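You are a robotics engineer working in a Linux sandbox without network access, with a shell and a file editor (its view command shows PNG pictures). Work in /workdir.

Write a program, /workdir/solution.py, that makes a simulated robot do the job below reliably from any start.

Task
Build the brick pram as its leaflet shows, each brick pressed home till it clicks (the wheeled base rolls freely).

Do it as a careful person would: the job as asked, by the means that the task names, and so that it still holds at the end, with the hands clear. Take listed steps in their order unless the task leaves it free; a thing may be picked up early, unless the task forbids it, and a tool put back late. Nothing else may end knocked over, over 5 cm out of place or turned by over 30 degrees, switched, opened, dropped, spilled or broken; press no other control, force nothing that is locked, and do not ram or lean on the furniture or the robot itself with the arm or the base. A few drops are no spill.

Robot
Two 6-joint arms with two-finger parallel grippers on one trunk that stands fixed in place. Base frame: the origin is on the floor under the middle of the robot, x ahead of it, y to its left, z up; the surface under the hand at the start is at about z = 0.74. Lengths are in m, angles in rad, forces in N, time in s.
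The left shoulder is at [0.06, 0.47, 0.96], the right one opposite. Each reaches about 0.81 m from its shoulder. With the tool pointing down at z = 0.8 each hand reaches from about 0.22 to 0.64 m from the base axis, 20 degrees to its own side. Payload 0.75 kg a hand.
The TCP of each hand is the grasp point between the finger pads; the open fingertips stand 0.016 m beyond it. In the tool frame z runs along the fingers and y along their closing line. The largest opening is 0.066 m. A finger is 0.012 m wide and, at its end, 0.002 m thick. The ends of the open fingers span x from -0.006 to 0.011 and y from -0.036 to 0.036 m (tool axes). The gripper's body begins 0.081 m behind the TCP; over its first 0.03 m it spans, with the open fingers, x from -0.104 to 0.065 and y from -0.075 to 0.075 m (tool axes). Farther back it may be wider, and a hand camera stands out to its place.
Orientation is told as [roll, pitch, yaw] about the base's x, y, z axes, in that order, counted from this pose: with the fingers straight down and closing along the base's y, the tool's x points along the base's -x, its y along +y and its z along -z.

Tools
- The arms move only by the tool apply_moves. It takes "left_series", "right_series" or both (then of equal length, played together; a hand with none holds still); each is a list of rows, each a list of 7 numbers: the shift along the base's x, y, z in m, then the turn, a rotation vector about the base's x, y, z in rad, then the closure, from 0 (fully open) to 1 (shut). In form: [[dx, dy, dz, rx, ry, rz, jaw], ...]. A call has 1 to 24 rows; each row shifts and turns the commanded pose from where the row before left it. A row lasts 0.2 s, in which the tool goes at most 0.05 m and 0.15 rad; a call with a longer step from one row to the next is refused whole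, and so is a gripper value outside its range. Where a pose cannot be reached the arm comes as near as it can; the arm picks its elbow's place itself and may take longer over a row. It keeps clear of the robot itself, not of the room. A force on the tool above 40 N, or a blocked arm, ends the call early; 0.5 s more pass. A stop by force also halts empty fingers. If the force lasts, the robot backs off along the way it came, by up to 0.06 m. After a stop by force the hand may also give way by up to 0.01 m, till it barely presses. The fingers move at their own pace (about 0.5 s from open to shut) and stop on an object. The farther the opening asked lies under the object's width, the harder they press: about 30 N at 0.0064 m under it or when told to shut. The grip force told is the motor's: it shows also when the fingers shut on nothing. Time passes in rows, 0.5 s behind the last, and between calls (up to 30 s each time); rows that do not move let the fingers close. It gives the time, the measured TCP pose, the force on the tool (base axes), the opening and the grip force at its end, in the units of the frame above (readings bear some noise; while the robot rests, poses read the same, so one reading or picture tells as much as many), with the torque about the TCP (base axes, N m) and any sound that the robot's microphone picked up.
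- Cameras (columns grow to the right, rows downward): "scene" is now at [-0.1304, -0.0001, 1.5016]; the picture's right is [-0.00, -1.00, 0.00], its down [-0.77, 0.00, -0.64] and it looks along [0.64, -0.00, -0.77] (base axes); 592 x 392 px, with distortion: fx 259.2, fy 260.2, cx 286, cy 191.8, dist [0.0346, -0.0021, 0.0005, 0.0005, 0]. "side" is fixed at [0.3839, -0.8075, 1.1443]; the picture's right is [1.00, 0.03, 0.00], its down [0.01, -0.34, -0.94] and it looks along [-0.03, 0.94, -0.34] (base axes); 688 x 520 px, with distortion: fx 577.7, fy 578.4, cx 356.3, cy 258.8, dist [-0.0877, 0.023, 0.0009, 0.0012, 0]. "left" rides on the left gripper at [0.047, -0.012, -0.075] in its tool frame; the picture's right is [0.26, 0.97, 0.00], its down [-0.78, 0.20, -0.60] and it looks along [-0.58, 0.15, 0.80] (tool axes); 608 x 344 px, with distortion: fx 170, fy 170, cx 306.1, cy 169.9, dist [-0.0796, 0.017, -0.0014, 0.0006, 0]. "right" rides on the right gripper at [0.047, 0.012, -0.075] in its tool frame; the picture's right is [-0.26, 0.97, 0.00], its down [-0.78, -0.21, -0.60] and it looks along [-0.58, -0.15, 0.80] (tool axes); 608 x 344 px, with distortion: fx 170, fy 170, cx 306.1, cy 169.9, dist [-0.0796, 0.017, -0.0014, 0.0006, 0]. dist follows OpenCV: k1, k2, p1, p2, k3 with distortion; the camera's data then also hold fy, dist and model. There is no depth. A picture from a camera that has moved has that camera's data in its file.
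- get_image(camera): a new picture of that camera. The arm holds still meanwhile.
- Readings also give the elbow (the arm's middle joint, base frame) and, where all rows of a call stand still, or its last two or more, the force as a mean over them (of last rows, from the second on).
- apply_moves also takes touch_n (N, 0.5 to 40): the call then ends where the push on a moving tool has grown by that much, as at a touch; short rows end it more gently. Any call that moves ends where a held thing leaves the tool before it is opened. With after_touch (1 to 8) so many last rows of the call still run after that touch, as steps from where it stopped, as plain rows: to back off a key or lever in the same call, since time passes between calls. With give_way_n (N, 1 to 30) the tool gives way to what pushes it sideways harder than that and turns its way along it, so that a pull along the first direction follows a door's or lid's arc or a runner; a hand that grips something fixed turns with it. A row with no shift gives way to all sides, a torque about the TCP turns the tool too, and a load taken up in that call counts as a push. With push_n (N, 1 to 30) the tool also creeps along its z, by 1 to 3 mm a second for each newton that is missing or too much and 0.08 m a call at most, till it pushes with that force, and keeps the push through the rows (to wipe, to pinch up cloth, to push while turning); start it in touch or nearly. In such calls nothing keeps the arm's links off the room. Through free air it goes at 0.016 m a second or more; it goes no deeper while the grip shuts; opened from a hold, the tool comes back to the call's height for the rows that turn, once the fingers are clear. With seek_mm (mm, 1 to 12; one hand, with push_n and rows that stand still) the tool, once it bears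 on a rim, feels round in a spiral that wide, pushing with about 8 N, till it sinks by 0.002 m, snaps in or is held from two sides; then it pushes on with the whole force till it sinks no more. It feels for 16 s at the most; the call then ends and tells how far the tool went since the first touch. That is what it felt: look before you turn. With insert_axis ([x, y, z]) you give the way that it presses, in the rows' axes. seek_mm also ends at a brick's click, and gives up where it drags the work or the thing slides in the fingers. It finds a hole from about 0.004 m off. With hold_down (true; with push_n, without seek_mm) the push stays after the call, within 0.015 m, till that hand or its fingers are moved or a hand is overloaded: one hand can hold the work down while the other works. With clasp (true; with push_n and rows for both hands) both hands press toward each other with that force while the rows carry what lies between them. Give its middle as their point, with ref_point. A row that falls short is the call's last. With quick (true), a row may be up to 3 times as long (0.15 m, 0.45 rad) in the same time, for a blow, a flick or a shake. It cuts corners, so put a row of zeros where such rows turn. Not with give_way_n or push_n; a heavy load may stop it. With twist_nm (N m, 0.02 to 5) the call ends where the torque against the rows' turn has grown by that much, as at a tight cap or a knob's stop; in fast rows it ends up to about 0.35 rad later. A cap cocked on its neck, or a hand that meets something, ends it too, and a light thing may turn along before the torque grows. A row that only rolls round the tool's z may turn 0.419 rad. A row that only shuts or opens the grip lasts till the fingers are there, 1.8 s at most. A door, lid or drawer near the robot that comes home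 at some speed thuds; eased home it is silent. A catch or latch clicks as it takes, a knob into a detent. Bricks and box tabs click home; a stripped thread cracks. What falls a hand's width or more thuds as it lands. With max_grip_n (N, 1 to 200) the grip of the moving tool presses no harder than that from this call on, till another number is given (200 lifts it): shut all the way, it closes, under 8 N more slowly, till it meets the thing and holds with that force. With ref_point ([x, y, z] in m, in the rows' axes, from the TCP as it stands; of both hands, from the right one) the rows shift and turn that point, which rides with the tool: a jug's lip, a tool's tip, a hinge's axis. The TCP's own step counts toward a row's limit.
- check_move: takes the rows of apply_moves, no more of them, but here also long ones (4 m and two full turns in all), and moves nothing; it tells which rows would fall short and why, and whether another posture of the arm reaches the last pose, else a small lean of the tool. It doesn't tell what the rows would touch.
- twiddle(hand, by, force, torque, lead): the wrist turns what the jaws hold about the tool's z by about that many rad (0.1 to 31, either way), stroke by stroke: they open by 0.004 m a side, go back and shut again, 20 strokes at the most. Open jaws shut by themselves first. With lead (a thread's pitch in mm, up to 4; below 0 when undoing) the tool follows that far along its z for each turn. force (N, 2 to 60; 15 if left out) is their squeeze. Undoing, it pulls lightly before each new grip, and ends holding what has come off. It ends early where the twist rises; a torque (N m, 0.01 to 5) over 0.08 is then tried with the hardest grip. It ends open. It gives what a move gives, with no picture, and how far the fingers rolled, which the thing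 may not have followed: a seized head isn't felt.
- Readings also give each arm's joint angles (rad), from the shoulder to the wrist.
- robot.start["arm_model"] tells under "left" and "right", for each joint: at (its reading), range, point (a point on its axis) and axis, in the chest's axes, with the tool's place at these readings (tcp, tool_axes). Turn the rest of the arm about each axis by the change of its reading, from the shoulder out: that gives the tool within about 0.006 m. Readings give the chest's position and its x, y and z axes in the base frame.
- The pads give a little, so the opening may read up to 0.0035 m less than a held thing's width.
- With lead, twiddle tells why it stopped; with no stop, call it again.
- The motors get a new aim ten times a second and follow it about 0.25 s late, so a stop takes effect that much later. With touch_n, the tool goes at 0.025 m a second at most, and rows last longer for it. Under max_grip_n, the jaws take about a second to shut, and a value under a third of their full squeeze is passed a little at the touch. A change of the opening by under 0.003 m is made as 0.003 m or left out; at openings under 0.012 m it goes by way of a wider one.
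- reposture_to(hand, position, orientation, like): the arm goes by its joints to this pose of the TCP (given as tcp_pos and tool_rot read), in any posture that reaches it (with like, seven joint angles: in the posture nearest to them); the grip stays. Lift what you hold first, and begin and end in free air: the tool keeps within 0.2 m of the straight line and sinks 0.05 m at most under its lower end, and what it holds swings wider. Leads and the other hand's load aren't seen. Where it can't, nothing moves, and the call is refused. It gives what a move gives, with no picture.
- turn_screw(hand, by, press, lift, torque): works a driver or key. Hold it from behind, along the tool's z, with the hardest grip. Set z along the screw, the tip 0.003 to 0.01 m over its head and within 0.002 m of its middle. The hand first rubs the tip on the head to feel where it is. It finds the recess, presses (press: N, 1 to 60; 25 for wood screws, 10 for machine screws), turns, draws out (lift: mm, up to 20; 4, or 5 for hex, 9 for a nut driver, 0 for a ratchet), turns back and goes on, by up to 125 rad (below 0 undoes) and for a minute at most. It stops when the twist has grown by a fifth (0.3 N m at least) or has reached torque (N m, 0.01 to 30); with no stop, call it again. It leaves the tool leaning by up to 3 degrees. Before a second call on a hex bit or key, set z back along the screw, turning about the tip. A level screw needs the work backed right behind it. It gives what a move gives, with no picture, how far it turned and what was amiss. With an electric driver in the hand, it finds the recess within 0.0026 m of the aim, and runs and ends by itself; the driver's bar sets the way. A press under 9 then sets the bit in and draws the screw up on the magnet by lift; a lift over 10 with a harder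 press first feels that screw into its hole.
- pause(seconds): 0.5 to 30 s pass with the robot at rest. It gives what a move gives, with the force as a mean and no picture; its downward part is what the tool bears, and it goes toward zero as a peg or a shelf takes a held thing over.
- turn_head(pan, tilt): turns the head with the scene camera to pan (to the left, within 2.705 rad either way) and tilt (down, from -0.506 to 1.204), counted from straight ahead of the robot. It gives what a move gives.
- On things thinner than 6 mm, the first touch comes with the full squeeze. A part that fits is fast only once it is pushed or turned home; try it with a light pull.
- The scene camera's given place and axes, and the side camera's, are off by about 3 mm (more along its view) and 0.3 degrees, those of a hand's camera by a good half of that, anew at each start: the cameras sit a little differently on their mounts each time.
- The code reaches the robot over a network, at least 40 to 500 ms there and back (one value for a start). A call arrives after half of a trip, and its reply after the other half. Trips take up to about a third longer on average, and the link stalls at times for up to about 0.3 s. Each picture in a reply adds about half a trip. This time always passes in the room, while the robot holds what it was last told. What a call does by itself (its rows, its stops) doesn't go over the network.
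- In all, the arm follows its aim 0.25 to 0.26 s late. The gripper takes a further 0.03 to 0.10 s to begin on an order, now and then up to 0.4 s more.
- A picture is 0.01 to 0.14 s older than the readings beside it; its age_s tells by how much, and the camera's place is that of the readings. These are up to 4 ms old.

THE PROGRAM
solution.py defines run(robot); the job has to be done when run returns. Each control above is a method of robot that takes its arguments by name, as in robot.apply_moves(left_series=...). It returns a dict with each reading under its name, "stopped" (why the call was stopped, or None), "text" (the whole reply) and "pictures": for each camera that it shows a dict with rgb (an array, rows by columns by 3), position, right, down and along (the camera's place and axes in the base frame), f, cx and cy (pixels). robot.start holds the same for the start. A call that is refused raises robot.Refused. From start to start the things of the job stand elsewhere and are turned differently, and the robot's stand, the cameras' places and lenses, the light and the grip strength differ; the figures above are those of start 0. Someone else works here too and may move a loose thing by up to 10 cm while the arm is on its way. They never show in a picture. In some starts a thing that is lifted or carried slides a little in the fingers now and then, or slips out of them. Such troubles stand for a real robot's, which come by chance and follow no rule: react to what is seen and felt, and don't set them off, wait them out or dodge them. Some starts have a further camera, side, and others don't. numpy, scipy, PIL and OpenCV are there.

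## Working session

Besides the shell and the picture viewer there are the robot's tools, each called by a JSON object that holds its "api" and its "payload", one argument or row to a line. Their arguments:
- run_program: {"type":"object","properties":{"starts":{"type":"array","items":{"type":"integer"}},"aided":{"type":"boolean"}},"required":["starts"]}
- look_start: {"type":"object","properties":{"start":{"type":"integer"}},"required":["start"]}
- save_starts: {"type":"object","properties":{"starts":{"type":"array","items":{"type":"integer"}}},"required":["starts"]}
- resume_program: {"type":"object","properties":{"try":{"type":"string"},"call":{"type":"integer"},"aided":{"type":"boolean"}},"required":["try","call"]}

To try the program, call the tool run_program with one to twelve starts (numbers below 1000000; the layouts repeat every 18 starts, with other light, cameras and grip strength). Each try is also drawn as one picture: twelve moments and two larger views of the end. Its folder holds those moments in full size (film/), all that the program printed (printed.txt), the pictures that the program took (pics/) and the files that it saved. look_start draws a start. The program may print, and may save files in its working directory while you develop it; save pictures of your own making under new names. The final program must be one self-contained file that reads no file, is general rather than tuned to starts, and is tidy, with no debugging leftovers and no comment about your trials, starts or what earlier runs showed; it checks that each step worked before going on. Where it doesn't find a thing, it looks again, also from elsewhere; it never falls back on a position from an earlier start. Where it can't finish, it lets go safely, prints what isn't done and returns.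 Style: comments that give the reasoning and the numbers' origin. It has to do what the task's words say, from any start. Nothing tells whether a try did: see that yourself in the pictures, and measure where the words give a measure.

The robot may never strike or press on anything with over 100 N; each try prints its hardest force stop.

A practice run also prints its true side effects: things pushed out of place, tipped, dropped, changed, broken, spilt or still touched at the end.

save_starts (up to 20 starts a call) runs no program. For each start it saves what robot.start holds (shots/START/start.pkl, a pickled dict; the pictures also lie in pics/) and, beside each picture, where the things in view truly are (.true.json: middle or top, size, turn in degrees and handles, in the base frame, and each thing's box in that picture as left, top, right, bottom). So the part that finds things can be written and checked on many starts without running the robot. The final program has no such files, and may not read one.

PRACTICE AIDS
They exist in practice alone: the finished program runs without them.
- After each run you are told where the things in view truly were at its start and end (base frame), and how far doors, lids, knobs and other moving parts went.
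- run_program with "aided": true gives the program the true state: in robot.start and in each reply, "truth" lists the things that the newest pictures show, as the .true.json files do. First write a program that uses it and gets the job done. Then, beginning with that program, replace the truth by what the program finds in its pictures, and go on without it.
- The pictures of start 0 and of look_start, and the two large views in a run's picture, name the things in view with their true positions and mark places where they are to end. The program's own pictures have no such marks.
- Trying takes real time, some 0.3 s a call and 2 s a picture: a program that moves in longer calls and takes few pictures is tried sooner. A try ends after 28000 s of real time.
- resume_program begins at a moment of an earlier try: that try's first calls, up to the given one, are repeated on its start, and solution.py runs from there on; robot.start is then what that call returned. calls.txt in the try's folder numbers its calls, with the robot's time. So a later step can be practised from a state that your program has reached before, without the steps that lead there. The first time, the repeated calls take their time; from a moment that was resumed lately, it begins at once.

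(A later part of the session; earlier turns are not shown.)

```bash
cd /workdir && cat src/a_head.py src/b_shapes.py
```

```text
"""Builds the brick pram of the leaflet, brick by brick, in the leaflet's order.

For each brick the scene camera surveys the table, an arm and a grip are chosen that suit both
the brick and its place, and the hand camera guides the pick and the setting down.  The arms are
too soft to be trusted to a millimetre, so all fine work goes by the pose of the held brick
against the pram, both measured in one picture.  Then the brick is pressed till it clicks.

Units are m, rad and N.  Poses are 4 x 4 matrices, small changes of pose are 6-vectors (shift,
rotation vector).
"""
import itertools
from collections import namedtuple

import cv2
import numpy as np
from scipy.ndimage import gaussian_filter1d
from scipy.optimize import linear_sum_assignment
from scipy.spatial import ConvexHull
from scipy.spatial.transform import Rotation

MM = 0.001
DEG = np.pi / 180
X, Y, Z = np.eye(3)


class Setback(Exception):
    """A step did not work out; the robot tidies up, looks again and plans anew."""


# ---------------------------------------------------------------------------------------------
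# Poses
# ---------------------------------------------------------------------------------------------

def turn(vector):
    return cv2.Rodrigues(np.asarray(vector, float))[0]


def rotvec(R):
    return Rotation.from_matrix(R).as_rotvec()


def pose(R=np.eye(3), p=(0, 0, 0)):
    T = np.eye(4)
    T[:3, :3], T[:3, 3] = R, p
    return T


def inverse(T):
    return pose(T[:3, :3].T, -T[:3, :3].T @ T[:3, 3])


def apply(T, points):
    return points @ T[:3, :3].T + T[:3, 3]


def nudged(T, change):
    """T after a change that is given in its own axes."""
    return T @ pose(turn(change[3:]), change[:3])


def offset(A, B):
    """The change that takes A to B, in A's axes."""
    D = inverse(A) @ B
    return np.r_[D[:3, 3], rotvec(D[:3, :3])]


def moved(T, shift=(0, 0, 0), yaw=0.0):
    """T shifted along the base's axes and turned about the vertical through its origin."""
    return pose(turn(Z * yaw) @ T[:3, :3], T[:3, 3] + shift)


def levelled(T):
    return pose(turn(np.cross(T[:3, 2], Z)) @ T[:3, :3], T[:3, 3])


def spread(shift, angle):
    return np.array([shift] * 3 + [angle] * 3)


def unit(v):
    return v / np.linalg.norm(v)


def ramp(value, low, high):
    return np.clip((value - low) / (high - low), 0, 1)


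# ---------------------------------------------------------------------------------------------
# The bricks and the leaflet.  All sizes were measured on the set, in close pictures.
# A brick's frame lies in the middle of its underside, x across it and y along it.  The pram's
# frame lies in the middle of the base's deck, x from the hood to the handle.
# ---------------------------------------------------------------------------------------------

PITCH, BRICK, PLATE = 16 * MM, 19.2 * MM, 6.4 * MM
SEAM = 0.26 * MM                        # a brick's side stands this far inside the stud grid
STUD_RADIUS, STUD_BORE, STUD_HEIGHT = 4.69 * MM, 2.56 * MM, 4.13 * MM
ROUND_RADIUS, SLOPE_LIP = 7.62 * MM, 6.2 * MM
DECK_HEIGHT, DECK_THICKNESS = 32 * MM, 9.96 * MM
WHEEL_AT = np.array([32.9, 33.9, -17.9]) * MM       # middle of a wheel's inner face
WHEEL_RADIUS, WHEEL_WIDTH = 13.7 * MM, 12.2 * MM

Kind = namedtuple("Kind", "name colour across along height form")
BASE = Kind("wheeled base", "dark", 6, 4, DECK_THICKNESS, "base")
WHITE_2X4 = Kind("white 2x4", "white", 2, 4, BRICK, "box")
BLUE_2X4 = Kind("blue 2x4", "blue", 2, 4, BRICK, "box")
PINK_PLATE = Kind("pink 2x2 plate", "pink", 2, 2, PLATE, "box")
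WHITE_2X2 = Kind("white 2x2", "white", 2, 2, BRICK, "box")
BLUE_1X4 = Kind("blue 1x4", "blue", 1, 4, BRICK, "box")
RED_2X4 = Kind("red 2x4", "red", 2, 4, BRICK, "box")
RED_SLOPE = Kind("red slope", "red", 2, 4, BRICK, "slope")
YELLOW_ROUND = Kind("yellow round", "yellow", 1, 1, BRICK, "round")
YELLOW_1X4 = Kind("yellow 1x4", "yellow", 1, 4, BRICK, "box")
BLACK_PLATE = Kind("black 1x4 plate", "dark", 1, 4, PLATE, "box")


class Slot:
    """A brick's place on the pram.

    row, column: of its middle, in studs from the hood's right corner; layer: bricks under it.
    closing: the pram's axis along which the fingers close, so that they miss the neighbours.
    berth: the side (x, y) to keep to on the way down, away from those neighbours.
    """

    def __init__(self, step, kind, row, column, layer, yaw, closing, berth=(0, 0)):
        self.step, self.kind, self.closing, self.berth = step, kind, closing, np.array(berth)
        self.pose = pose(turn(Z * yaw * DEG),
                         ((row - 2.5) * PITCH, (column - 1.5) * PITCH, layer * BRICK))

    def __str__(self):
        return f"{self.kind.name} of step {self.step}"


# The leaflet; its step 1 is the bare base.  Within a step the order is such that no brick goes
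# down between two others, and the slots of one line may be filled in either order.  The handle
# stands outside the axle: fingers that close along x keep the pram from tipping under it.
LEAFLET = [
    [Slot(2, WHITE_2X4, 2.5, 1.5, 0, 0, X)],
    [Slot(2, BLUE_2X4, 0.5, 1.5, 0, 0, Y, (-1, 0)), Slot(2, BLUE_2X4, 4.5, 1.5, 0, 0, Y, (1, 0))],
    [Slot(3, PINK_PLATE, 4.5, 1.5, 1, 0, Y)],
    [Slot(3, WHITE_2X2, 2.5, 1.5, 1, 0, Y, (-1, 0))],
    [Slot(4, BLUE_1X4, 3.5, 0, 1, 90, X, (0, -1)), Slot(4, BLUE_1X4, 3.5, 3, 1, 90, X, (0, 1))],
    [Slot(5, RED_2X4, 0.5, 1.5, 1, 0, Y, (-1, 0))],
    [Slot(6, RED_2X4, 0.5, 1.5, 2, 0, Y)],
    [Slot(7, RED_SLOPE, 0.5, 1.5, 3, 180, Y)],
    [Slot(8, YELLOW_ROUND, 5, 0, 2, 0, X), Slot(8, YELLOW_ROUND, 5, 3, 2, 0, X)],
    [Slot(9, YELLOW_1X4, 5, 1.5, 3, 0, X)],
    [Slot(10, BLACK_PLATE, 5, 1.5, 4, 0, X)],
]

LINE, STUD_RIM, STUD_HOLE, CURVE = range(4)         # sorts of edge


def half_size(kind):
    if kind.form == "round":
        return np.array([ROUND_RADIUS, ROUND_RADIUS, kind.height / 2])
    return np.array([kind.across * PITCH / 2 - SEAM, kind.along * PITCH / 2 - SEAM,
                     kind.height / 2])


class Shape:
    """Bricks as prisms and cylinders: their edges, what they hide and the room they take."""

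    def __init__(self, parts=()):
        self.lines = []         # (end, end)
        self.prisms = []        # the planes of each, pointing outward
        self.cylinders = []     # (foot, axis, radius, length, is a stud)
        self.patches = []       # (colour, corners) of each convex piece
        studs = [stud for kind, T in parts for stud in self._add(kind, T)]
        if studs:
            feet, axes = np.array(studs).transpose(1, 0, 2)
            bare = self.distance(feet + axes * STUD_HEIGHT / 2) > 0
            self.cylinders += [(foot, axis, STUD_RADIUS, STUD_HEIGHT, True)
                               for foot, axis in zip(feet[bare], axes[bare])]

    def _add(self, kind, T):
        """Adds a part's body and gives its studs."""
        a, b, _ = half_size(kind)
        h = kind.height
        if kind.form == "base":
            for side in itertools.product((-1, 1), (-1, 1), (1,)):
                self._add_cylinder(kind.colour, apply(T, WHEEL_AT * side), T[:3, 1] * side[1],
                                   WHEEL_RADIUS, WHEEL_WIDTH)
            T = T @ pose(p=-Z * h)
        if kind.form == "round":
            self._add_cylinder(kind.colour, T[:3, 3], T[:3, 2], a, h)
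        else:
            top = [(a, SLOPE_LIP), (0, h)] if kind.form == "slope" else [(a, h)]
            profile = [(-a, 0), (a, 0), *top, (-a, h)]
            near, far = (apply(T, np.array([(x, y, z) for x, z in profile])) for y in (-b, b))
            for i in range(len(profile)):
                self.lines += [(near[i - 1], near[i]), (far[i - 1], far[i]), (near[i], far[i])]
            corners = np.vstack([near, far])
            self.prisms.append(np.unique(ConvexHull(corners).equations.round(7), axis=0))
            self.patches.append((kind.colour, corners))
        rows = np.arange(1 if kind.form == "slope" else kind.across) - (kind.across - 1) / 2
        columns = np.arange(kind.along) - (kind.along - 1) / 2
        return [(apply(T, np.array([i * PITCH, j * PITCH, h])), T[:3, 2])
                for i in rows for j in columns]

    def _add_cylinder(self, colour, foot, axis, radius, length):
        self.cylinders.append((foot, axis, radius, length, False))
        u = unit(np.cross(axis, X + 2 * Y + 3 * Z))
        angles = np.arange(12)[:, None] * 30 * DEG
        rim = foot + radius * (np.cos(angles) * u + np.sin(angles) * np.cross(axis, u))
        self.patches.append((colour, np.vstack([rim, rim + axis * length])))

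    def _cylinder_arrays(self):
        return [np.array([c[i] for c in self.cylinders]) for i in range(4)]

    def corners(self):
        return np.vstack([corners for _, corners in self.patches])

    def distance(self, points):
        """How far each point is outside the shape at least; below 0 inside."""
        gaps = [(points @ planes[:, :3].T + planes[:, 3]).max(1) for planes in self.prisms]
        if self.cylinders:
            foot, axis, radius, length = self._cylinder_arrays()
            arm = points[:, None] - foot
            along = (arm * axis).sum(2)
            across = np.sqrt(np.maximum((arm * arm).sum(2) - along ** 2, 0))
            gaps.append(np.maximum(across - radius, np.maximum(-along, along - length)).min(1))
        return np.min(gaps, axis=0)

    def hides(self, eye, points, margin=0.0):
        """Which points the shape covers, grown by margin.  It counts as a hair smaller, to spare
        its own edges."""
        hair, start = 0.05 * MM - margin, 0.3 * MM
        ray = eye - points
        ray /= np.linalg.norm(ray, axis=1)[:, None]
        hidden = np.zeros(len(points), bool)
        for planes in self.prisms:
            slope = ray @ planes[:, :3].T + 1e-9
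            t = -(points @ planes[:, :3].T + planes[:, 3] + hair) / slope
            enter = np.maximum(np.where(slope < 0, t, -1).max(1), start)
            hidden |= np.where(slope > 0, t, 1).min(1) > enter
        if self.cylinders:
            foot, axis, radius, length = self._cylinder_arrays()
            arm = points[:, None] - foot
            along, slope = (arm * axis).sum(2), ray @ axis.T + 1e-9
            a = 1 - slope ** 2 + 1e-8
            b = np.einsum("nkj,nj->nk", arm, ray) - along * slope
            c = (arm * arm).sum(2) - along ** 2 - (radius - hair - 0.05 * MM) ** 2
            root = np.sqrt(np.maximum(b * b - a * c, 0))
            ends = np.sort([(hair - along) / slope, (length - hair - along) / slope], axis=0)
            enter = np.maximum(np.maximum((-b - root) / a, ends[0]), start)
            hidden |= (np.minimum((-b + root) / a, ends[1]) > enter).any(1)
        return hidden

    def edges(self, eye, spacing):
        """Points on the edges seen from eye: place, tangent, number of their stretch, sort."""
        pieces = []

        def add(points, tangents, sort, per_stretch):
            n = len(points)
            first = pieces[-1][2][-1] + 1 if pieces else 0
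            stretch = first + np.arange(n) * max(1, round(n / per_stretch)) // n
            pieces.append((points, np.broadcast_to(tangents, (n, 3)), stretch, np.full(n, sort)))

        def add_line(a, b, sort):
            n = max(1, int(np.linalg.norm(b - a) / spacing) - 1)
            add(a + (b - a) * np.arange(1, n + 1)[:, None] / (n + 1), unit(b - a), sort, 6)

        def add_ring(middle, u, v, radius, sort, per_stretch):
            n = max(10, int(2 * np.pi * radius / spacing))
            angles = (np.arange(n)[:, None] + 0.5) * 2 * np.pi / n
            cos, sin = np.cos(angles), np.sin(angles)
            add(middle + radius * (cos * u + sin * v), cos * v - sin * u, sort, per_stretch)

        for a, b in self.lines:
            add_line(a, b, LINE)
        for foot, axis, radius, length, is_stud in self.cylinders:
            sideways = eye - foot - axis * (axis @ (eye - foot))
            u, ratio = unit(sideways), radius / np.linalg.norm(sideways)
            v, top = np.cross(axis, u), foot + axis * length
            if is_stud:
                add_ring(top, u, v, radius, STUD_RIM, 99)
                add_ring(top, u, v, STUD_BORE, STUD_HOLE, 99)
                continue
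            add_ring(foot, u, v, radius, CURVE, 4)
            add_ring(top, u, v, radius, CURVE, 4)
            for side in (-1, 1) if ratio < 1 else ():
                flank = radius * (u * ratio + side * v * np.sqrt(1 - ratio ** 2))
                add_line(foot + flank, top + flank, CURVE)
        points, tangents, stretches, sorts = map(np.concatenate, zip(*pieces))
        seen = ~self.hides(eye, points)
        return points[seen], tangents[seen], stretches[seen], sorts[seen]


SHAPES = {slot.kind: Shape([(slot.kind, np.eye(4))]) for line in LEAFLET for slot in line}


def pram_shape(slots):
    return Shape([(BASE, np.eye(4))] + [(slot.kind, slot.pose) for slot in slots])


def symmetries(kind):
    """The turns about its z after which a brick looks the same (a round one: some of them)."""
    count = {"slope": 1, "round": 12}.get(kind.form, 4 if kind.across == kind.along else 2)
    return [pose(turn(Z * 2 * np.pi * i / count)) for i in range(count)]


def rests(kind):
    """The ways a brick can lie, the upright one first, with its middle over the origin."""
    turns = [0 * X, -90 * Y, 180 * X]
    if kind.form != "round" and kind.along > kind.across:
        turns += [90 * X, -90 * X] if kind.form == "slope" else [90 * X]
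    poses = []
    for vector in turns:
        R = turn(vector * DEG)
        on_studs = STUD_HEIGHT if R[2, 2] < -0.5 else 0
        height = np.abs(R[2]) @ half_size(kind) + on_studs
        poses.append(pose(R, Z * height - R[:, 2] * kind.height / 2))
    return poses


# ---------------------------------------------------------------------------------------------
# The gripper, in the tool's frame.  The task gives the body's size; the fingers were measured
# in the hand cameras' pictures at several openings.
# ---------------------------------------------------------------------------------------------

FULL_OPENING = 66 * MM
TIP = np.array([3.5, 0, 15.7]) * MM     # midway between the fingertips
TIP_HALF_WIDTH, TIP_THICKNESS = 4.8 * MM, 2.2 * MM
TOOL_DOWN = np.diag([-1.0, 1.0, -1.0])  # the tool's axes at roll = pitch = yaw = 0


def finger_section(opening, side, height):
    """The corners of a finger, which is a wedge, at a height over its tip: the camera's side
    inside and outside, then the far side inside and outside."""
    inner, outer = opening / 2 + 0.1 * height, opening / 2 + TIP_THICKNESS + 0.42 * height
    near, far = TIP[0] + TIP_HALF_WIDTH + 0.2 * height, TIP[0] - TIP_HALF_WIDTH - 0.36 * height
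    return np.array([(x, side * y, TIP[2] - height) for x in (near, far) for y in (inner, outer)])


def finger_knuckle(opening, side):
    """The corners of the bulge at the finger's root, next to the camera."""
    return np.array([(x * MM, side * (opening / 2 + y * MM), z * MM) for y in (3.5, 27)
                     for x, z in ((19, -40), (28, -44), (33, -52), (33, -64), (-28, -58))])


def finger_outline(opening):
    """The three edges of each fingertip that stand out against the table."""
    shape = Shape()
    for side in (-1, 1):
        tip, up = finger_section(opening, side, 0), finger_section(opening, side, 27 * MM)
        shape.lines += [(tip[0], tip[2]), (tip[1], up[1]), (tip[2], up[2])]
    return shape


def gripper_points(opening):
    points = []
    for side, height in itertools.product((-1, 1), (0, 3, 6, 10, 15, 21, 28, 36, 46, 58, 72)):
        corners = finger_section(opening, side, height * MM)
        points += [corners[:2] + t * (corners[2:] - corners[:2]) for t in (0, 0.25, 0.5, 0.75, 1)]
    for xs, z in (((-45, -20, 0, 20, 45, 65), -81), ((-104, -85, -65), -109)):
        points.append(np.array([(x, y, z) for x in xs for y in range(-75, 76, 25)]) * MM)
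    return np.vstack(points)
```

```bash
cd /workdir && cat src/e_arm.py src/f_hand.py
```

```text
# ---------------------------------------------------------------------------------------------
# The arms.  Each joint is a spring with friction: it stays put while its aim is within a band
# round it, and trails the aim by the band's edge when it moves.  So the program thinks in joint
# angles, adds the edge for each joint's direction, and moves as few joints as it can.
# ---------------------------------------------------------------------------------------------

JOINTS = [0, 1, 3, 4, 5, 6]     # the readings list a third joint, which these arms don't have
SHOULDER = 1                    # its angle falls as the hand goes down
# Measured on the arms, for waist, shoulder, elbow, forearm, wrist and roll: aim less angle while
# the angle rises and while it falls, the scatter of a small step, and the stiffness in N m / rad.
TRAIL = np.array([[3, -7, -1, 2, 5, 3], [-3, -46, -10, -2, -3, -3]]) * 1e-3
SCATTER = np.array([0.8, 2, 1.2, 1.2, 1.5, 1.5]) * 1e-3
STIFFNESS = np.array([250, 255, 250, 110, 110, 110])
WRIST_TO_TCP = 0.2
JOINT_SETS = np.array(list(itertools.product((False, True), repeat=6))[1:])


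class Kinematics:
    def __init__(self, start, side):
        model, chest = start["arm_model"][side], np.array(start["chest position"])
        self.zero, self.limits, self.points, axes = (
            np.array(model[key])[JOINTS] for key in ("at", "range", "point", "axis"))
        self.points += chest
        self.axes = axes / np.linalg.norm(axes, axis=1)[:, None]
        u, _, v = np.linalg.svd(np.array(model["tool_axes"]).T)
        self.tool = pose(u @ v, model["tcp"] + chest)

    def forward(self, angles):
        """The tool's pose and its Jacobian."""
        T, axes, points = np.eye(4), [], []
        for axis, point, angle in zip(self.axes, self.points, angles - self.zero):
            axes.append(T[:3, :3] @ axis)
            points.append(apply(T, point))
            R = turn(axis * angle)
            T = T @ pose(R, point - R @ point)
        T = T @ self.tool
        return T, np.vstack([np.cross(axes, T[:3, 3] - points).T, np.transpose(axes)])

    def wrist(self, T):
        """From the shoulder to the wrist, with the tool at T."""
        return T[:3, 3] - WRIST_TO_TCP * T[:3, 2] - self.points[SHOULDER]

    def solve(self, T, near=None):
        """The joint angles for the tool at T, or None."""
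        if near is None:
            (x, y, _), (x0, y0, _) = self.wrist(T), self.wrist(self.tool)
            waist = self.zero[0] + self.axes[0, 2] * (np.arctan2(y, x) - np.arctan2(y0, x0))
            near = np.array([waist, 0.2, 1.3, 0, 1.3, 0])   # elbow up, hand down
            here, jacobian = self.forward(near)
            near[5] = rotvec(T[:3, :3] @ here[:3, :3].T) @ jacobian[3:, 5]
        angles = near.copy()
        for _ in range(40):
            here, jacobian = self.forward(angles)
            miss = np.r_[T[:3, 3] - here[:3, 3], rotvec(T[:3, :3] @ here[:3, :3].T)]
            if np.abs(miss).max() < 1e-6:
                angles[5] = (angles[5] + np.pi) % (2 * np.pi) - np.pi
                inside = (angles > self.limits[:, 0] + 0.06) & (angles < self.limits[:, 1] - 0.06)
                return angles if inside.all() else None
            step = np.linalg.solve(jacobian.T @ jacobian + 1e-6 * np.eye(6), jacobian.T @ miss)
            angles += step * min(1, 0.3 / np.abs(step).max())
        return None


class Arm:
    """An arm's motion.  Its poses are the survey's: the readings, corrected by lean and bias."""

    def __init__(self, robot, side):
        self.robot, self.side = robot, side
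        self.kinematics = Kinematics(robot.start, side)
        self.lean, self.bias = np.eye(3), np.zeros(3)
        self.trail, self.closure, self.clicks, self.parked = TRAIL.copy(), 0.0, 0, False
        self._take(robot.start)
        self.aim = self.angles.copy()

    def _take(self, reply):
        """The TCP's place is told finely and the angles coarsely, so both are merged."""
        def reading(name):
            return np.array(reply[f"{self.side}_{name}"])

        angles = reading("joint angles")[JOINTS]
        T, jacobian = self.kinematics.forward(angles)
        R = Rotation.from_euler("xyz", reading("tool_rot")).as_matrix() @ TOOL_DOWN
        miss = np.r_[reading("tcp_pos") - T[:3, 3], rotvec(R @ T[:3, :3].T)]
        weighted = jacobian.T * spread(15, 1) ** 2
        self.angles = angles + np.linalg.solve(weighted @ jacobian + np.eye(6), weighted @ miss)
        self.read_pose, self.jacobian = self.kinematics.forward(self.angles)
        self.width, self.force = float(reading("width")), np.linalg.norm(reading("ft_force"))
        self.clicks += "click" in str(reply.get("heard"))

    @property
    def tool(self):
        return pose(self.lean @ self.read_pose[:3, :3], self.read_pose[:3, 3] + self.bias)

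    def as_read(self, T):
        return pose(self.lean.T @ T[:3, :3], T[:3, 3] - self.bias)

    def stretch(self, T):
        return np.linalg.norm(self.kinematics.wrist(self.as_read(T)))

    def solve(self, T, near=None):
        angles = self.kinematics.solve(self.as_read(T), near)
        if angles is None:
            raise Setback(f"the {self.side} arm does not reach there")
        return angles

    def send(self, aims, pace=0.04, rest=0):
        """Takes the commanded pose through the joint aims, by pace a row at most.  Gives why the
        robot stopped it, or None."""
        rows, T = [], self.kinematics.forward(self.aim)[0]
        for aim in aims:
            goal = self.kinematics.forward(aim)[0]
            shift, rotation = goal[:3, 3] - T[:3, 3], rotvec(goal[:3, :3] @ T[:3, :3].T)
            count = int(max(np.linalg.norm(shift) / pace, np.linalg.norm(rotation) / 0.14)) + 1
            rows += [[*(shift / count).tolist(), *(rotation / count).tolist(), self.closure]] * count
            T = goal
        rows += [[0] * 6 + [self.closure]] * rest
        self.aim, self.parked = aims[-1].copy(), False
        for first in range(0, len(rows), 24):
            reply = self.robot.apply_moves(**{f"{self.side}_series": rows[first:first + 24]})
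            self._take(reply)
            if reply["stopped"]:
                self.aim = self.angles.copy()   # a stop puts the command where the tool is
                return reply["stopped"]
        return None

    def follow(self, path, pace=0.04):
        """Takes the joints through the angles of the path; one that need not move keeps its aim."""
        aims, aim, angles = [], self.aim, self.angles
        for goal in path:
            edge = np.where(goal > angles, *self.trail)
            aim, angles = np.where(goal == angles, aim, goal + edge), goal
            aims.append(aim)
        stopped = self.send(aims, pace)
        if stopped:
            raise Setback(f"the {self.side} arm was stopped: {stopped}")

    def step(self, change):
        """A small step of the joints.  What it falls short by goes into the bands' edges."""
        start = self.angles
        self.follow([start + change], pace=0.012)
        gone = self.angles - start
        gain = np.where(gone * np.sign(change) > 0.001, 0.6, 0.3) * (change != 0)
        edge = (change < 0).astype(int), np.arange(6)
        self.trail[edge] += gain * np.clip(change - gone, -0.006, 0.006)
        self.trail = np.clip(self.trail, TRAIL - 0.012, TRAIL + 0.012)

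    def travel(self, *goals, pace=0.04):
        """Goes straight from goal to goal.  The hand turns on the way as the joints would turn
        it, so the roll never runs into its stop."""
        path, angles = [], self.angles
        for goal in goals:
            end = self.solve(goal)
            here, there = (self.kinematics.forward(a)[0][:3, 3] for a in (angles, end))
            count = int(max(np.linalg.norm(there - here) / 0.04,
                            np.abs(end - angles).max() / 0.25)) + 1
            for t in np.arange(1, count) / count:
                between = angles + t * (end - angles)
                T = pose(self.kinematics.forward(between)[0][:3, :3], here + t * (there - here))
                straight = self.kinematics.solve(T, between)
                path.append(between if straight is None else straight)
            path.append(end)
            angles = end
        self.follow(path, pace)

    def rise(self, height):
        """Goes straight up, or as nearly so as the arm's length allows."""
        inward = -unit(self.kinematics.wrist(self.read_pose) * (1, 1, 0))
        for share in (0, 0.1, 0.3, 0.6):
            goal = moved(self.tool, (Z + share * inward) * height)
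            if self.stretch(goal) < 0.597:
                break
        self.travel(goal, pace=0.02)

    def open_to(self, opening):
        self.closure = float(np.clip(1 - opening / FULL_OPENING, 0, 1))
        self.send([self.aim], rest=3)

    def load(self, direction):
        """How hard the tool presses along a direction, by the shoulder's spring."""
        lever = self.jacobian[:3, SHOULDER] @ direction
        strain = self.aim[SHOULDER] - self.angles[SHOULDER] - TRAIL[0, SHOULDER]
        return STIFFNESS[SHOULDER] * strain / lever

    def push(self, start, direction, force):
        """Presses along the line through the read pose start.  Each joint's aim is moved by just
        what the force bends it, so that the tool does not wander sideways."""
        miss = np.r_[start[:3, 3] - self.read_pose[:3, 3],
                     rotvec(start[:3, :3] @ self.read_pose[:3, :3].T)]
        miss[:3] -= direction * (miss[:3] @ direction)
        edge = self.trail.mean(0)
        edge[SHOULDER] = TRAIL[0, SHOULDER]
        aim = self.angles + np.linalg.solve(self.jacobian, miss) + edge \
            + self.jacobian[:3].T @ direction * force / STIFFNESS
        return self.send([aim], pace=0.003, rest=1)

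    def ease(self):
        """Takes the load off without moving: the shoulder's aim goes to where it would lift."""
        edge = self.trail.mean(0)
        edge[SHOULDER] = TRAIL[1, SHOULDER]
        self.send([self.angles + edge], pace=0.012)

    def park(self):
        """Straight ahead of its shoulder and high up, the arm hides nothing from the scene
        camera.  reposture_to also sets the command outright, so small errors don't add up."""
        goal = pose(TOOL_DOWN, self.kinematics.points[SHOULDER] + (0.3, 0, 0.1))
        angles = self.kinematics.solve(goal)
        if self.tool[2, 3] < CLEAR_Z:
            self.rise(CLEAR_Z - self.tool[2, 3])
        self.travel(pose(self.lean @ goal[:3, :3], goal[:3, 3] + self.bias))
        self._take(self.robot.reposture_to(hand=self.side, position=goal[:3, 3].tolist(),
                                           orientation=[0, 0, 0],
                                           like=np.insert(angles, 2, 0).tolist()))
        self.aim, self.parked = angles, True


# ---------------------------------------------------------------------------------------------
# A hand with its camera
# ---------------------------------------------------------------------------------------------

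# The left camera's place and axes (right, down, along) in the tool's frame, as the task gives
# them; the right one is its mirror image.
LEFT_MOUNT = pose(np.array([[0.2559, -0.7756, -0.5770], [0.9667, 0.2052, 0.1529],
                            [-0.0002, -0.5969, 0.8023]]), (0.0471, -0.0125, -0.076))
RIGHT_MOUNT = np.diag([1, -1, 1, 1]) @ LEFT_MOUNT @ np.diag([-1, 1, 1, 1])


class Hand(Arm):
    def __init__(self, robot, side):
        super().__init__(robot, side)
        self.nominal_mount = self.mount = LEFT_MOUNT if side == "left" else RIGHT_MOUNT
        self.mount_errors = []
        self.board_colour = None
        self.held = None        # the pose of the thing in the fingers, in the tool's frame

    def look(self):
        view = View(self.robot.get_image(camera=self.side)["pictures"][self.side])
        if self.width > 0.064 and self.held is None and len(self.mount_errors) < 7:
            self._calibrate(view)
        view.pose = self.tool @ self.mount
        for side in (-1, 1):
            wedge = np.vstack([finger_section(self.width, side, h) for h in (0, 62 * MM)])
            for corners in (wedge, finger_knuckle(self.width, side)):
                fill_hull(view.blind, view.project(self.tool, corners), 1)
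        view.blind = grown(view.blind, 3)
        colour = view.board_colour()
        self.board_colour = self.board_colour if colour is None else colour
        if self.board_colour is None:
            raise Setback(f"the {self.side} camera does not see the board")
        view.sort_colours(self.board_colour)
        return view

    def _calibrate(self, view):
        """The camera sits some millimetres off its given place.  The open fingertips show by how
        much; the median keeps out a picture with something dark behind them."""
        view.pose = self.nominal_mount
        tool = locate(view, finger_outline(self.width), np.eye(4), spread(2.6 * MM, 0.2 * DEG))
        self.mount_errors.append(offset(np.eye(4), tool))
        self.mount = inverse(nudged(np.eye(4), np.median(self.mount_errors, axis=0))) \
            @ self.nominal_mount

    def register(self, seen, expected, level=True, axes=(1, 1, 1)):
        """Corrects the arm's readings by a thing that was seen elsewhere than expected, and
        gives the thing's pose after that.  The hand truly leans by up to 6 degrees, so a thing
        that is known to lie level tells where down is.  The readings' place is good to a
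        centimetre or so; what is left over is the thing's own."""
        R = turn(np.cross(seen[:3, :3] @ expected[2, :3], Z) * level)
        if np.linalg.norm(rotvec(R @ self.lean)) > 11 * DEG:
            raise Setback("it does not lie level")
        tool = pose(R, seen[:3, 3] - R @ seen[:3, 3]) @ self.tool
        self.lean = R @ self.lean
        bias = tool[:3, 3] - self.read_pose[:3, 3]
        self.bias = np.clip(bias + (expected[:3, 3] - seen[:3, 3]) * axes, -0.025, 0.025)
        return pose(R @ seen[:3, :3], seen[:3, 3] + self.bias - bias)

    def track(self, view, shape, T, level=True):
        """Finds again a thing that was seen in the last picture and may have moved sideways."""
        return self.register(locate(view, shape, T, spread(2.5 * MM, 2 * DEG)), T, level, Z)

    def response(self, goal, carried):
        """How the frame carried (given in the tool's) moves with each joint, in goal's axes."""
        arm = self.tool[:3, :3] @ carried[:3, 3]
        shift = self.jacobian[:3] + np.cross(self.jacobian[3:].T, arm).T
        return np.vstack([goal[:3, :3].T @ shift, goal[:3, :3].T @ self.jacobian[3:]])

    def miss(self, goal, carried, drop=0.0):
        """By how much the frame carried would miss goal after sinking by drop.  Only the
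        shoulder moves for that, which is exact but follows an arc."""
        miss, response = offset(goal, self.tool @ carried), self.response(goal, carried)
        if drop:
            arc = np.eye(6)
            arc[:2, 2] = -response[:2, SHOULDER] / response[2, SHOULDER]
            miss, response = arc @ miss - np.r_[Z * drop, 0, 0, 0], arc @ response
        return miss, response

    def trim(self, miss, response, tolerance):
        """One step against the miss, with the set of joints that promises to leave least of it:
        each joint that moves adds its own scatter."""
        miss, response = miss / tolerance, response / tolerance[:, None]
        best, least = None, np.inf
        for joints in JOINT_SETS:
            change = np.zeros(6)
            change[joints] = -np.linalg.lstsq(response[:, joints], miss, rcond=None)[0]
            left = np.sum((miss + response @ change) ** 2) \
                + 0.5 * np.sum((response * SCATTER)[:, joints] ** 2)
            if left < least:
                best, least = change, left
        self.step(best)

    def line_up(self, sight, drop, tolerance, rounds):
        """Trims till the miss is within the tolerance.  sight(again) gives the goal and the frame
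        carried, from a new picture if again."""
        for count in range(rounds + 1):
            miss, response = self.miss(*sight(count > 0), drop)
            if (np.abs(miss) < tolerance).all():
                return True
            if count < rounds:
                self.trim(miss, response, tolerance)
        return False

    def sink(self, goal, carried, depth):
        """Lowers the frame carried along goal's z with the shoulder alone."""
        change = np.zeros(6)
        change[SHOULDER] = -depth / self.response(goal, carried)[2, SHOULDER]
        self.follow([self.angles + change], pace=0.004)
```

```bash
cd /workdir && cat src/h_skills.py src/i_main.py
```

```text
# ---------------------------------------------------------------------------------------------
# Picking up and putting down
# ---------------------------------------------------------------------------------------------

CARRY_HEIGHT = 0.04     # over the loose bricks, yet so low that one that slips stays near


def tolerance(x, y, z, *angles):
    """From millimetres and degrees."""
    return np.r_[np.array([x, y, z]) * MM, np.array(angles) * DEG]


def find_again(view, shape, T):
    """The pose of a known thing that should be within a few centimetres of T."""
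    sighting = spot(view, shape, T, np.arange(-15, 16, 5) * DEG, 0.035)
    fits = [locate(view, shape, guess, spread(6 * MM, 4 * DEG)) for guess in (sighting.pose, T)]
    seen = max(fits, key=lambda fit: (support(view, shape, fit) - 0.3).sum())
    if support(view, shape, seen).mean() < 0.4:
        raise Setback("it is not where it was")
    return seen


def identify(view, item, kinds, level, slant):
    """From afar, bricks of one colour look alike and a fallen one like an upright one.  From
    close by, the colour suggests what lies there and the edges decide, as gloss can wash a
    colour out.  Gives the kind, its pose as seen and the level pose that it was sought from."""
    foot, guesses = pose(p=(*item.middle()[:2], level)), []
    for kind in dict.fromkeys(kinds):
        for rest in rests(kind):
            span = 360 // len(symmetries(kind)) if abs(rest[2, 2]) > 0.9 else 360
            for first in range(0, span, 90):
                yaws = np.arange(first, min(span, first + 90), 15) * DEG
                guesses.append((kind, spot(view, SHAPES[kind], foot @ rest, yaws, 0.03)))
    least = max(0.6 * max(sighting.score for _, sighting in guesses), 20)
    guesses = [(kind, spot(view, SHAPES[kind], sighting.pose, np.arange(-9, 10, 3) * DEG, 0.006).pose)
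               for kind, sighting in guesses if sighting.score > least] + [(item.kind, item.pose)]
    fits = []
    for kind, guess in guesses:
        seen = locate(view, SHAPES[kind], guess, spread(6 * MM, slant))
        found, colour = support(view, SHAPES[kind], seen), spot(view, SHAPES[kind], seen, [0], MM)
        if found.mean() > 0.6 and colour.fill > -0.4:
            likely = 1 if guess[2, 2] > 0.9 else 0.4       # few bricks have fallen over
            fits.append((likely * (found - 0.6).sum() + 0.02 * colour.score, kind, seen, guess))
    return max(fits, key=lambda fit: fit[0])[1:] if fits else None


class Pickup:
    """Takes a loose brick or the pram with the planned grip."""

    def __init__(self, table, plan):
        self.table, self.hand, self.grip, self.item = table, plan.hand, plan.grip, plan.item
        self.is_pram = plan.item is table.pram
        self.shape = table.pram if self.is_pram else plan.item.shape
        self.pose = table.pram_pose if self.is_pram else plan.item.pose
        # A brick on the board's edge may lie aslant, and then tells nothing of where down is.
        sides = [table.inside_board(corner) for corner in apply(self.pose, self.shape.corners())]
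        self.level = min(sides) > 3 * MM or max(sides) < -3 * MM
        # A level frame between the fingertips: x toward the camera, y along the closing line.
        self.tips = pose(turn(Y * -self.grip.tilt) @ np.diag([1, -1, -1]), TIP)

    def goal(self, height=0.0):
        return self.pose @ self.grip.tool @ self.tips @ pose(p=Z * height)

    def go(self, height, pace=0.012):
        self.hand.travel(self.goal(height) @ inverse(self.tips), pace=pace)

    def sight(self, height, again=True):
        if again:
            view = self.hand.look()
            self.pose = self.hand.track(view, self.shape, self.pose, self.level)
            if support(view, self.shape, self.pose).mean() < 0.4:
                raise Setback("it is no longer where it was")
        return self.goal(height), self.tips

    def run(self):
        hand, grip = self.hand, self.grip
        self.come_near()
        above = grip.entry + STUD_HEIGHT + 4 * MM
        for _ in range(4):
            self.go(above)
            miss, _ = hand.miss(*self.sight(above))
            if (np.abs(miss) < tolerance(3, 2.2, 3, 2.5, 3, 3)).all():
                break
        else:
            raise Setback("the hand does not settle over it")
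        if grip.opening < FULL_OPENING:
            hand.open_to(grip.opening)
        else:
            self.thread()
        self.go(0, pace=0.004)
        self.sight(0)
        depth = 0.8 if grip.entry < 6 * MM else 1.3
        if not hand.line_up(lambda again: self.sight(0, again), 0,
                            tolerance(2, 3, depth, 2.5, 3, 4), 4):
            raise Setback("the fingers do not get down beside it")
        miss, _ = hand.miss(self.goal(), self.tips)
        hand.open_to(0)
        if abs(hand.width + MM - grip.width) > 3 * MM:      # the pads give by about 1 mm
            raise Setback("the fingers did not close on it")
        # The pads have centred it and set it square to their closing line.
        hand.held = nudged(self.tips, -miss * (1, 0, 1, 0, 1, 0)) @ inverse(self.tips) \
            @ inverse(grip.tool)
        hand.rise(CARRY_HEIGHT + BOARD_Z - self.table.level(self.pose[:3, 3]))

    def come_near(self):
        """Goes to 3 cm over the thing and finds it there."""
        hand = self.hand
        if hand.closure:
            hand.open_to(FULL_OPENING)
        near = self.goal(self.grip.entry + 0.03) @ inverse(self.tips)
        path = [moved(near, Z * 0.05), near]
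        if hand.stretch(path[0]) > 0.595:
            path[0][:3, 3] -= 0.03 * unit(hand.kinematics.wrist(near) * (1, 1, 0))
        hand.travel(*path)
        view = hand.look()
        if self.is_pram or self.item.inspected:
            seen = find_again(view, self.shape, self.pose)
        else:
            seen = self.inspect(view)
        self.pose = hand.register(seen, self.pose, self.level)

    def inspect(self, view):
        """Looks whether the brick is what and where the survey took it to be.  Gives its pose."""
        item = self.item
        kinds = [slot.kind for slot in self.table.missing() if slot.kind.colour == item.kind.colour]
        fit = identify(view, item, kinds, self.table.level(item.middle()),
                       (4 if self.level else 7) * DEG)
        if fit is None:
            self.table.phantoms.append(item)
            raise Setback("it is not where it was")
        kind, seen, resting = fit
        seen, resting = min(((seen @ same, resting @ same) for same in symmetries(kind)),
                            key=lambda pair: -np.trace(pair[0][:3, :3].T @ item.pose[:3, :3]))
        as_planned = kind == item.kind and np.linalg.norm(offset(item.pose, seen)[3:]) < 30 * DEG
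        found = Item(kind, resting, inspected=True)
        found.pose = moved(resting, (item.middle() - found.middle()) * (1, 1, 0))
        self.table.items[self.table.items.index(item)] = self.item = found
        if not as_planned:
            raise Setback(f"from close by it is a {kind.name} that lies otherwise")
        self.pose = found.pose
        return seen

    def thread(self):
        """Across four studs the open fingers have only 1.2 mm to spare on each side."""
        inside, drop = self.grip.entry - 2 * MM, 5 * MM
        for _ in range(6):
            self.hand.line_up(lambda again: self.sight(inside, again), drop,
                              tolerance(2, 0.5, 1.6, 1.2, 2.5, 1.8), 6)
            miss, _ = self.hand.miss(self.goal(inside), self.tips)
            self.hand.sink(self.goal(), self.tips, miss[2] + 1.5 * MM)
            miss, _ = self.hand.miss(*self.sight(inside))
            if miss[2] < 0.8 * MM and abs(miss[1]) < 1.8 * MM:
                return
            self.go(inside + drop)
            self.sight(inside)
        raise Setback("the fingers do not get over its ends")


def check_hold(hand, grip):
    if hand.width < grip.width - 4 * MM:
        hand.held = None
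        raise Setback("it slipped out of the fingers")


def let_go(hand, opening):
    hand.ease()
    hand.open_to(opening)
    hand.held = None
    hand.rise(0.03)


def put_down(hand, grip, goal):
    """Sets the held thing on the board, by feel, as its height there is known only roughly."""
    tool = goal @ inverse(hand.held)
    here = hand.tool
    height = max(here[2, 3], tool[2, 3] + CARRY_HEIGHT)
    hand.travel(moved(here, Z * (height - here[2, 3])), moved(tool, Z * (height - tool[2, 3])),
                pace=0.025)
    hand.travel(moved(tool, Z * 10 * MM), pace=0.012)
    for _ in range(8):
        check_hold(hand, grip)
        hand.travel(moved(hand.tool, Z * -4 * MM), pace=0.003)
        if hand.load(-Z) > 4:
            break
    let_go(hand, grip.opening)


# ---------------------------------------------------------------------------------------------
# Fitting a brick
# ---------------------------------------------------------------------------------------------

# Studs enter a brick only within about 0.45 mm of the right place; it then drops by 0.9 mm.
CATCH, DROP = 0.45 * MM, 0.9 * MM


class Fitting:
    """Takes the held brick to its slot and presses it home."""

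    def __init__(self, table, plan):
        self.table, self.hand, self.grip, self.slot = table, plan.hand, plan.grip, plan.slot
        self.shape = SHAPES[plan.slot.kind]
        self.pram_pose = table.pram_pose
        # Turns the brick's frame so that it has the pram's axes when the brick is in place.
        self.square = pose(plan.goal[:3, :3].T @ table.pram_pose[:3, :3])

    def seat(self, height=0.0, aside=(0, 0)):
        return self.pram_pose @ pose(p=self.slot.pose[:3, 3] + (*aside, height))

    def carried(self):
        return self.hand.held @ self.square

    def gap(self):
        return offset(self.seat(), self.hand.tool @ self.carried())

    def see_brick(self, view, sigma):
        hand = self.hand
        check_hold(hand, self.grip)
        view.screens = [(self.table.pram, self.pram_pose, 0)]
        seen = locate(view, self.shape, hand.tool @ hand.held, sigma)
        hand.held = inverse(hand.tool) @ seen
        view.screens = [(self.shape, seen, 0.7 * MM)]
        return seen

    def look(self, touching=False):
        """Measures brick and pram.  A pram that is touched need not stand level."""
        hand, pram = self.hand, self.table.pram
        view = hand.look()
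        self.see_brick(view, spread(1.5 * MM, 1.5 * DEG))
        self.pram_pose = locate(view, pram, self.pram_pose, spread(2.5 * MM, 2 * DEG))
        if not touching:
            level = levelled(self.pram_pose)
            level[2, 3] = BOARD_Z + DECK_HEIGHT
            self.pram_pose = hand.register(self.pram_pose, level, axes=Z)

    def run(self):
        self.come_near()
        berth = self.slot.berth
        for height, aside, limit in ((BRICK + 9 * MM if berth.any() else 14 * MM, 3 * MM, 2),
                                     (8 * MM, 1.5 * MM, 1.5)):
            for _ in range(4):
                goal = self.seat(height, berth * aside)
                self.hand.travel(goal @ inverse(self.carried()), pace=0.008)
                self.look()
                miss = self.gap() - np.r_[berth * aside, height, 0, 0, 0]
                if (np.abs(miss) < tolerance(limit, limit, 3, *[limit] * 3)).all():
                    break
            else:
                raise Setback("the brick does not settle over its place")
        for ahead in np.array([0, 0, 1, -1, 0, 2, -2, 1, -1]) * 0.35 * MM:
            if self.land(ahead) and self.press():
                return self.leave()
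            height = self.gap()[2]
            self.hand.ease()
            self.hand.sink(self.seat(), self.carried(), -3 * MM)
            self.look(touching=True)
            if self.gap()[2] < height + 0.5 * MM:       # the pram came along: the studs are in
                self.touch()
                if self.press():
                    return self.leave()
                raise Setback("the brick sticks but does not click")
        raise Setback("the brick does not go onto its studs")

    def come_near(self):
        """Carries the brick low as far as it can, then over the pram, and finds that."""
        hand, pram = self.hand, self.table.pram
        self.see_brick(hand.look(), spread(2.6 * MM, 3 * DEG))
        height = max(pram.corners()[:, 2].max() - self.slot.pose[2, 3], 0) + 24 * MM
        over = self.seat(height) @ inverse(self.carried())
        away = (hand.tool[:3, 3] - over[:3, 3]) * (1, 1, 0)
        path = [moved(over, unit(away) * min(0.1, np.linalg.norm(away))), over]
        if np.linalg.norm(away) > 0.18:
            path.insert(0, moved(over, unit(away) * 0.16 + Z * (hand.tool[2, 3] - over[2, 3])))
        hand.travel(*path, pace=0.03)
        view = hand.look()
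        seen = self.see_brick(view, spread(2.6 * MM, 3 * DEG))
        view.blind = np.maximum(view.blind, view.silhouette(self.shape, seen))
        self.pram_pose = hand.register(find_again(view, pram, self.pram_pose), self.pram_pose)

    def touch(self):
        """Lowers the brick till it bears lightly."""
        hand = self.hand
        hand.sink(self.seat(), self.carried(), max(0, self.gap()[2] - STUD_HEIGHT) + 2 * MM)
        for _ in range(5):
            if hand.load(-Z) > 2.5:
                break
            hand.send([hand.aim - np.eye(6)[SHOULDER] * 0.004], rest=1)
        self.look(touching=True)

    def land(self, ahead):
        """One try at getting the studs to enter.  Along x the brick has to be right before it
        touches, since the pram then rolls along with it.  Across, it is set down beside its
        place and slid over the studs till it drops; the waist does that at a constant height."""
        hand = self.hand
        side = np.sign(self.slot.pose[1, 3]) or 1
        waist = hand.response(self.seat(), self.carried())[:, 0]
        aside = np.array([ahead, side * 1.2 * MM, STUD_HEIGHT, 0, 0, 0])
        aside[5] = aside[1] * waist[5] / waist[1]

        def sight(again):
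            if again:
                self.look()
            return nudged(self.seat(), aside), self.carried()

        hand.line_up(sight, 2 * MM, tolerance(0.25, 0.5, 1.3, 0.6, 0.6, 0.5), 8)
        self.touch()
        first = self.gap()
        for _ in range(5):
            left = side * self.gap()[1] + 2 * CATCH
            if left < 0.2 * MM or abs(self.gap()[0] - ahead) > 2 * CATCH:
                return False
            hand.step(np.eye(6)[0] * -side * left / waist[1])
            self.look(touching=True)
            if self.gap()[2] < first[2] - DROP / 2:
                return True
        return True

    def press(self):
        """Presses harder step by step till the click."""
        hand = self.hand
        start, clicks = hand.read_pose, hand.clicks
        for force in range(8, 48, 4):
            stopped = hand.push(start, -Z, force)
            self.look(touching=True)
            if hand.clicks > clicks:
                return True
            if stopped:
                break
        return False

    def leave(self):
        hand, grip = self.hand, self.grip
        # Beside a plate the fingertips stand between studs and have little room.
        let_go(hand, grip.width + 3.5 * MM if self.slot.kind.height == PLATE else grip.opening)
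        self.table.fill(self.slot)
        self.table.pram_pose = levelled(locate(hand.look(), self.table.pram, self.pram_pose,
                                               spread(2.5 * MM, 2 * DEG)))


# ---------------------------------------------------------------------------------------------
# The whole job
# ---------------------------------------------------------------------------------------------

MOST_SETBACKS = 12      # without a brick fitted in between


class Builder:
    def __init__(self, robot):
        self.robot = robot
        self.hands = [Hand(robot, "left"), Hand(robot, "right")]
        self.table = Table()
        self.planner = Planner(self.table, self.hands)

    def survey(self):
        for hand in self.hands:
            if not hand.parked:
                hand.park()
        self.table.survey(View(self.robot.get_image(camera="scene")["pictures"]["scene"]))

    def carry_out(self, plan):
        pickup = Pickup(self.table, plan)
        pickup.run()
        if plan.slot:
            Fitting(self.table, plan).run()
            print(f"Fitted the {plan.slot}.")
            return
        put_down(plan.hand, plan.grip, plan.goal)
        if pickup.is_pram:
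            self.table.pram_pose = plan.goal
        else:
            pickup.item.inspected = False

    def tidy_up(self, plan):
        """After a setback: puts a held brick back on the board and takes the hand away."""
        hand = plan.hand
        try:
            if hand.held is not None and hand.width > plan.grip.width - 4 * MM:
                hand.ease()
                hand.rise(0.05)
                put_down(hand, plan.grip, plan.item.pose)
                return
        except Setback as setback:
            print(f"It could not be put back: {setback}.")
        let_go(hand, max(hand.width, plan.grip.opening))

    def run(self):
        self.robot.turn_head(pan=0.0, tilt=0.98)    # the middle of the table, from the head
        setbacks = 0
        while self.table.missing() and setbacks < MOST_SETBACKS:
            plan = None
            try:
                self.survey()
                plan = self.planner.next_plan()
                if plan is None:
                    self.table.phantoms = []
                    raise Setback("the next brick is not in view or out of reach")
                self.carry_out(plan)
                setbacks = 0 if plan.slot else setbacks + 0.5
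            except Setback as setback:
                print(f"Setback at the {self.table.missing()[0]}: {setback}.")
                setbacks += 1
                if plan:
                    kind = BASE if plan.item is self.table.pram else plan.item.kind
                    self.planner.failures.append((plan.hand, kind, plan.grip))
                    self.tidy_up(plan)
        for hand in self.hands:
            if not hand.parked:
                hand.park()
        missing = self.table.missing()
        print("Not fitted: " + ", ".join(map(str, missing)) if missing else "The pram is built.")


def run(robot):
    Builder(robot).run()
```

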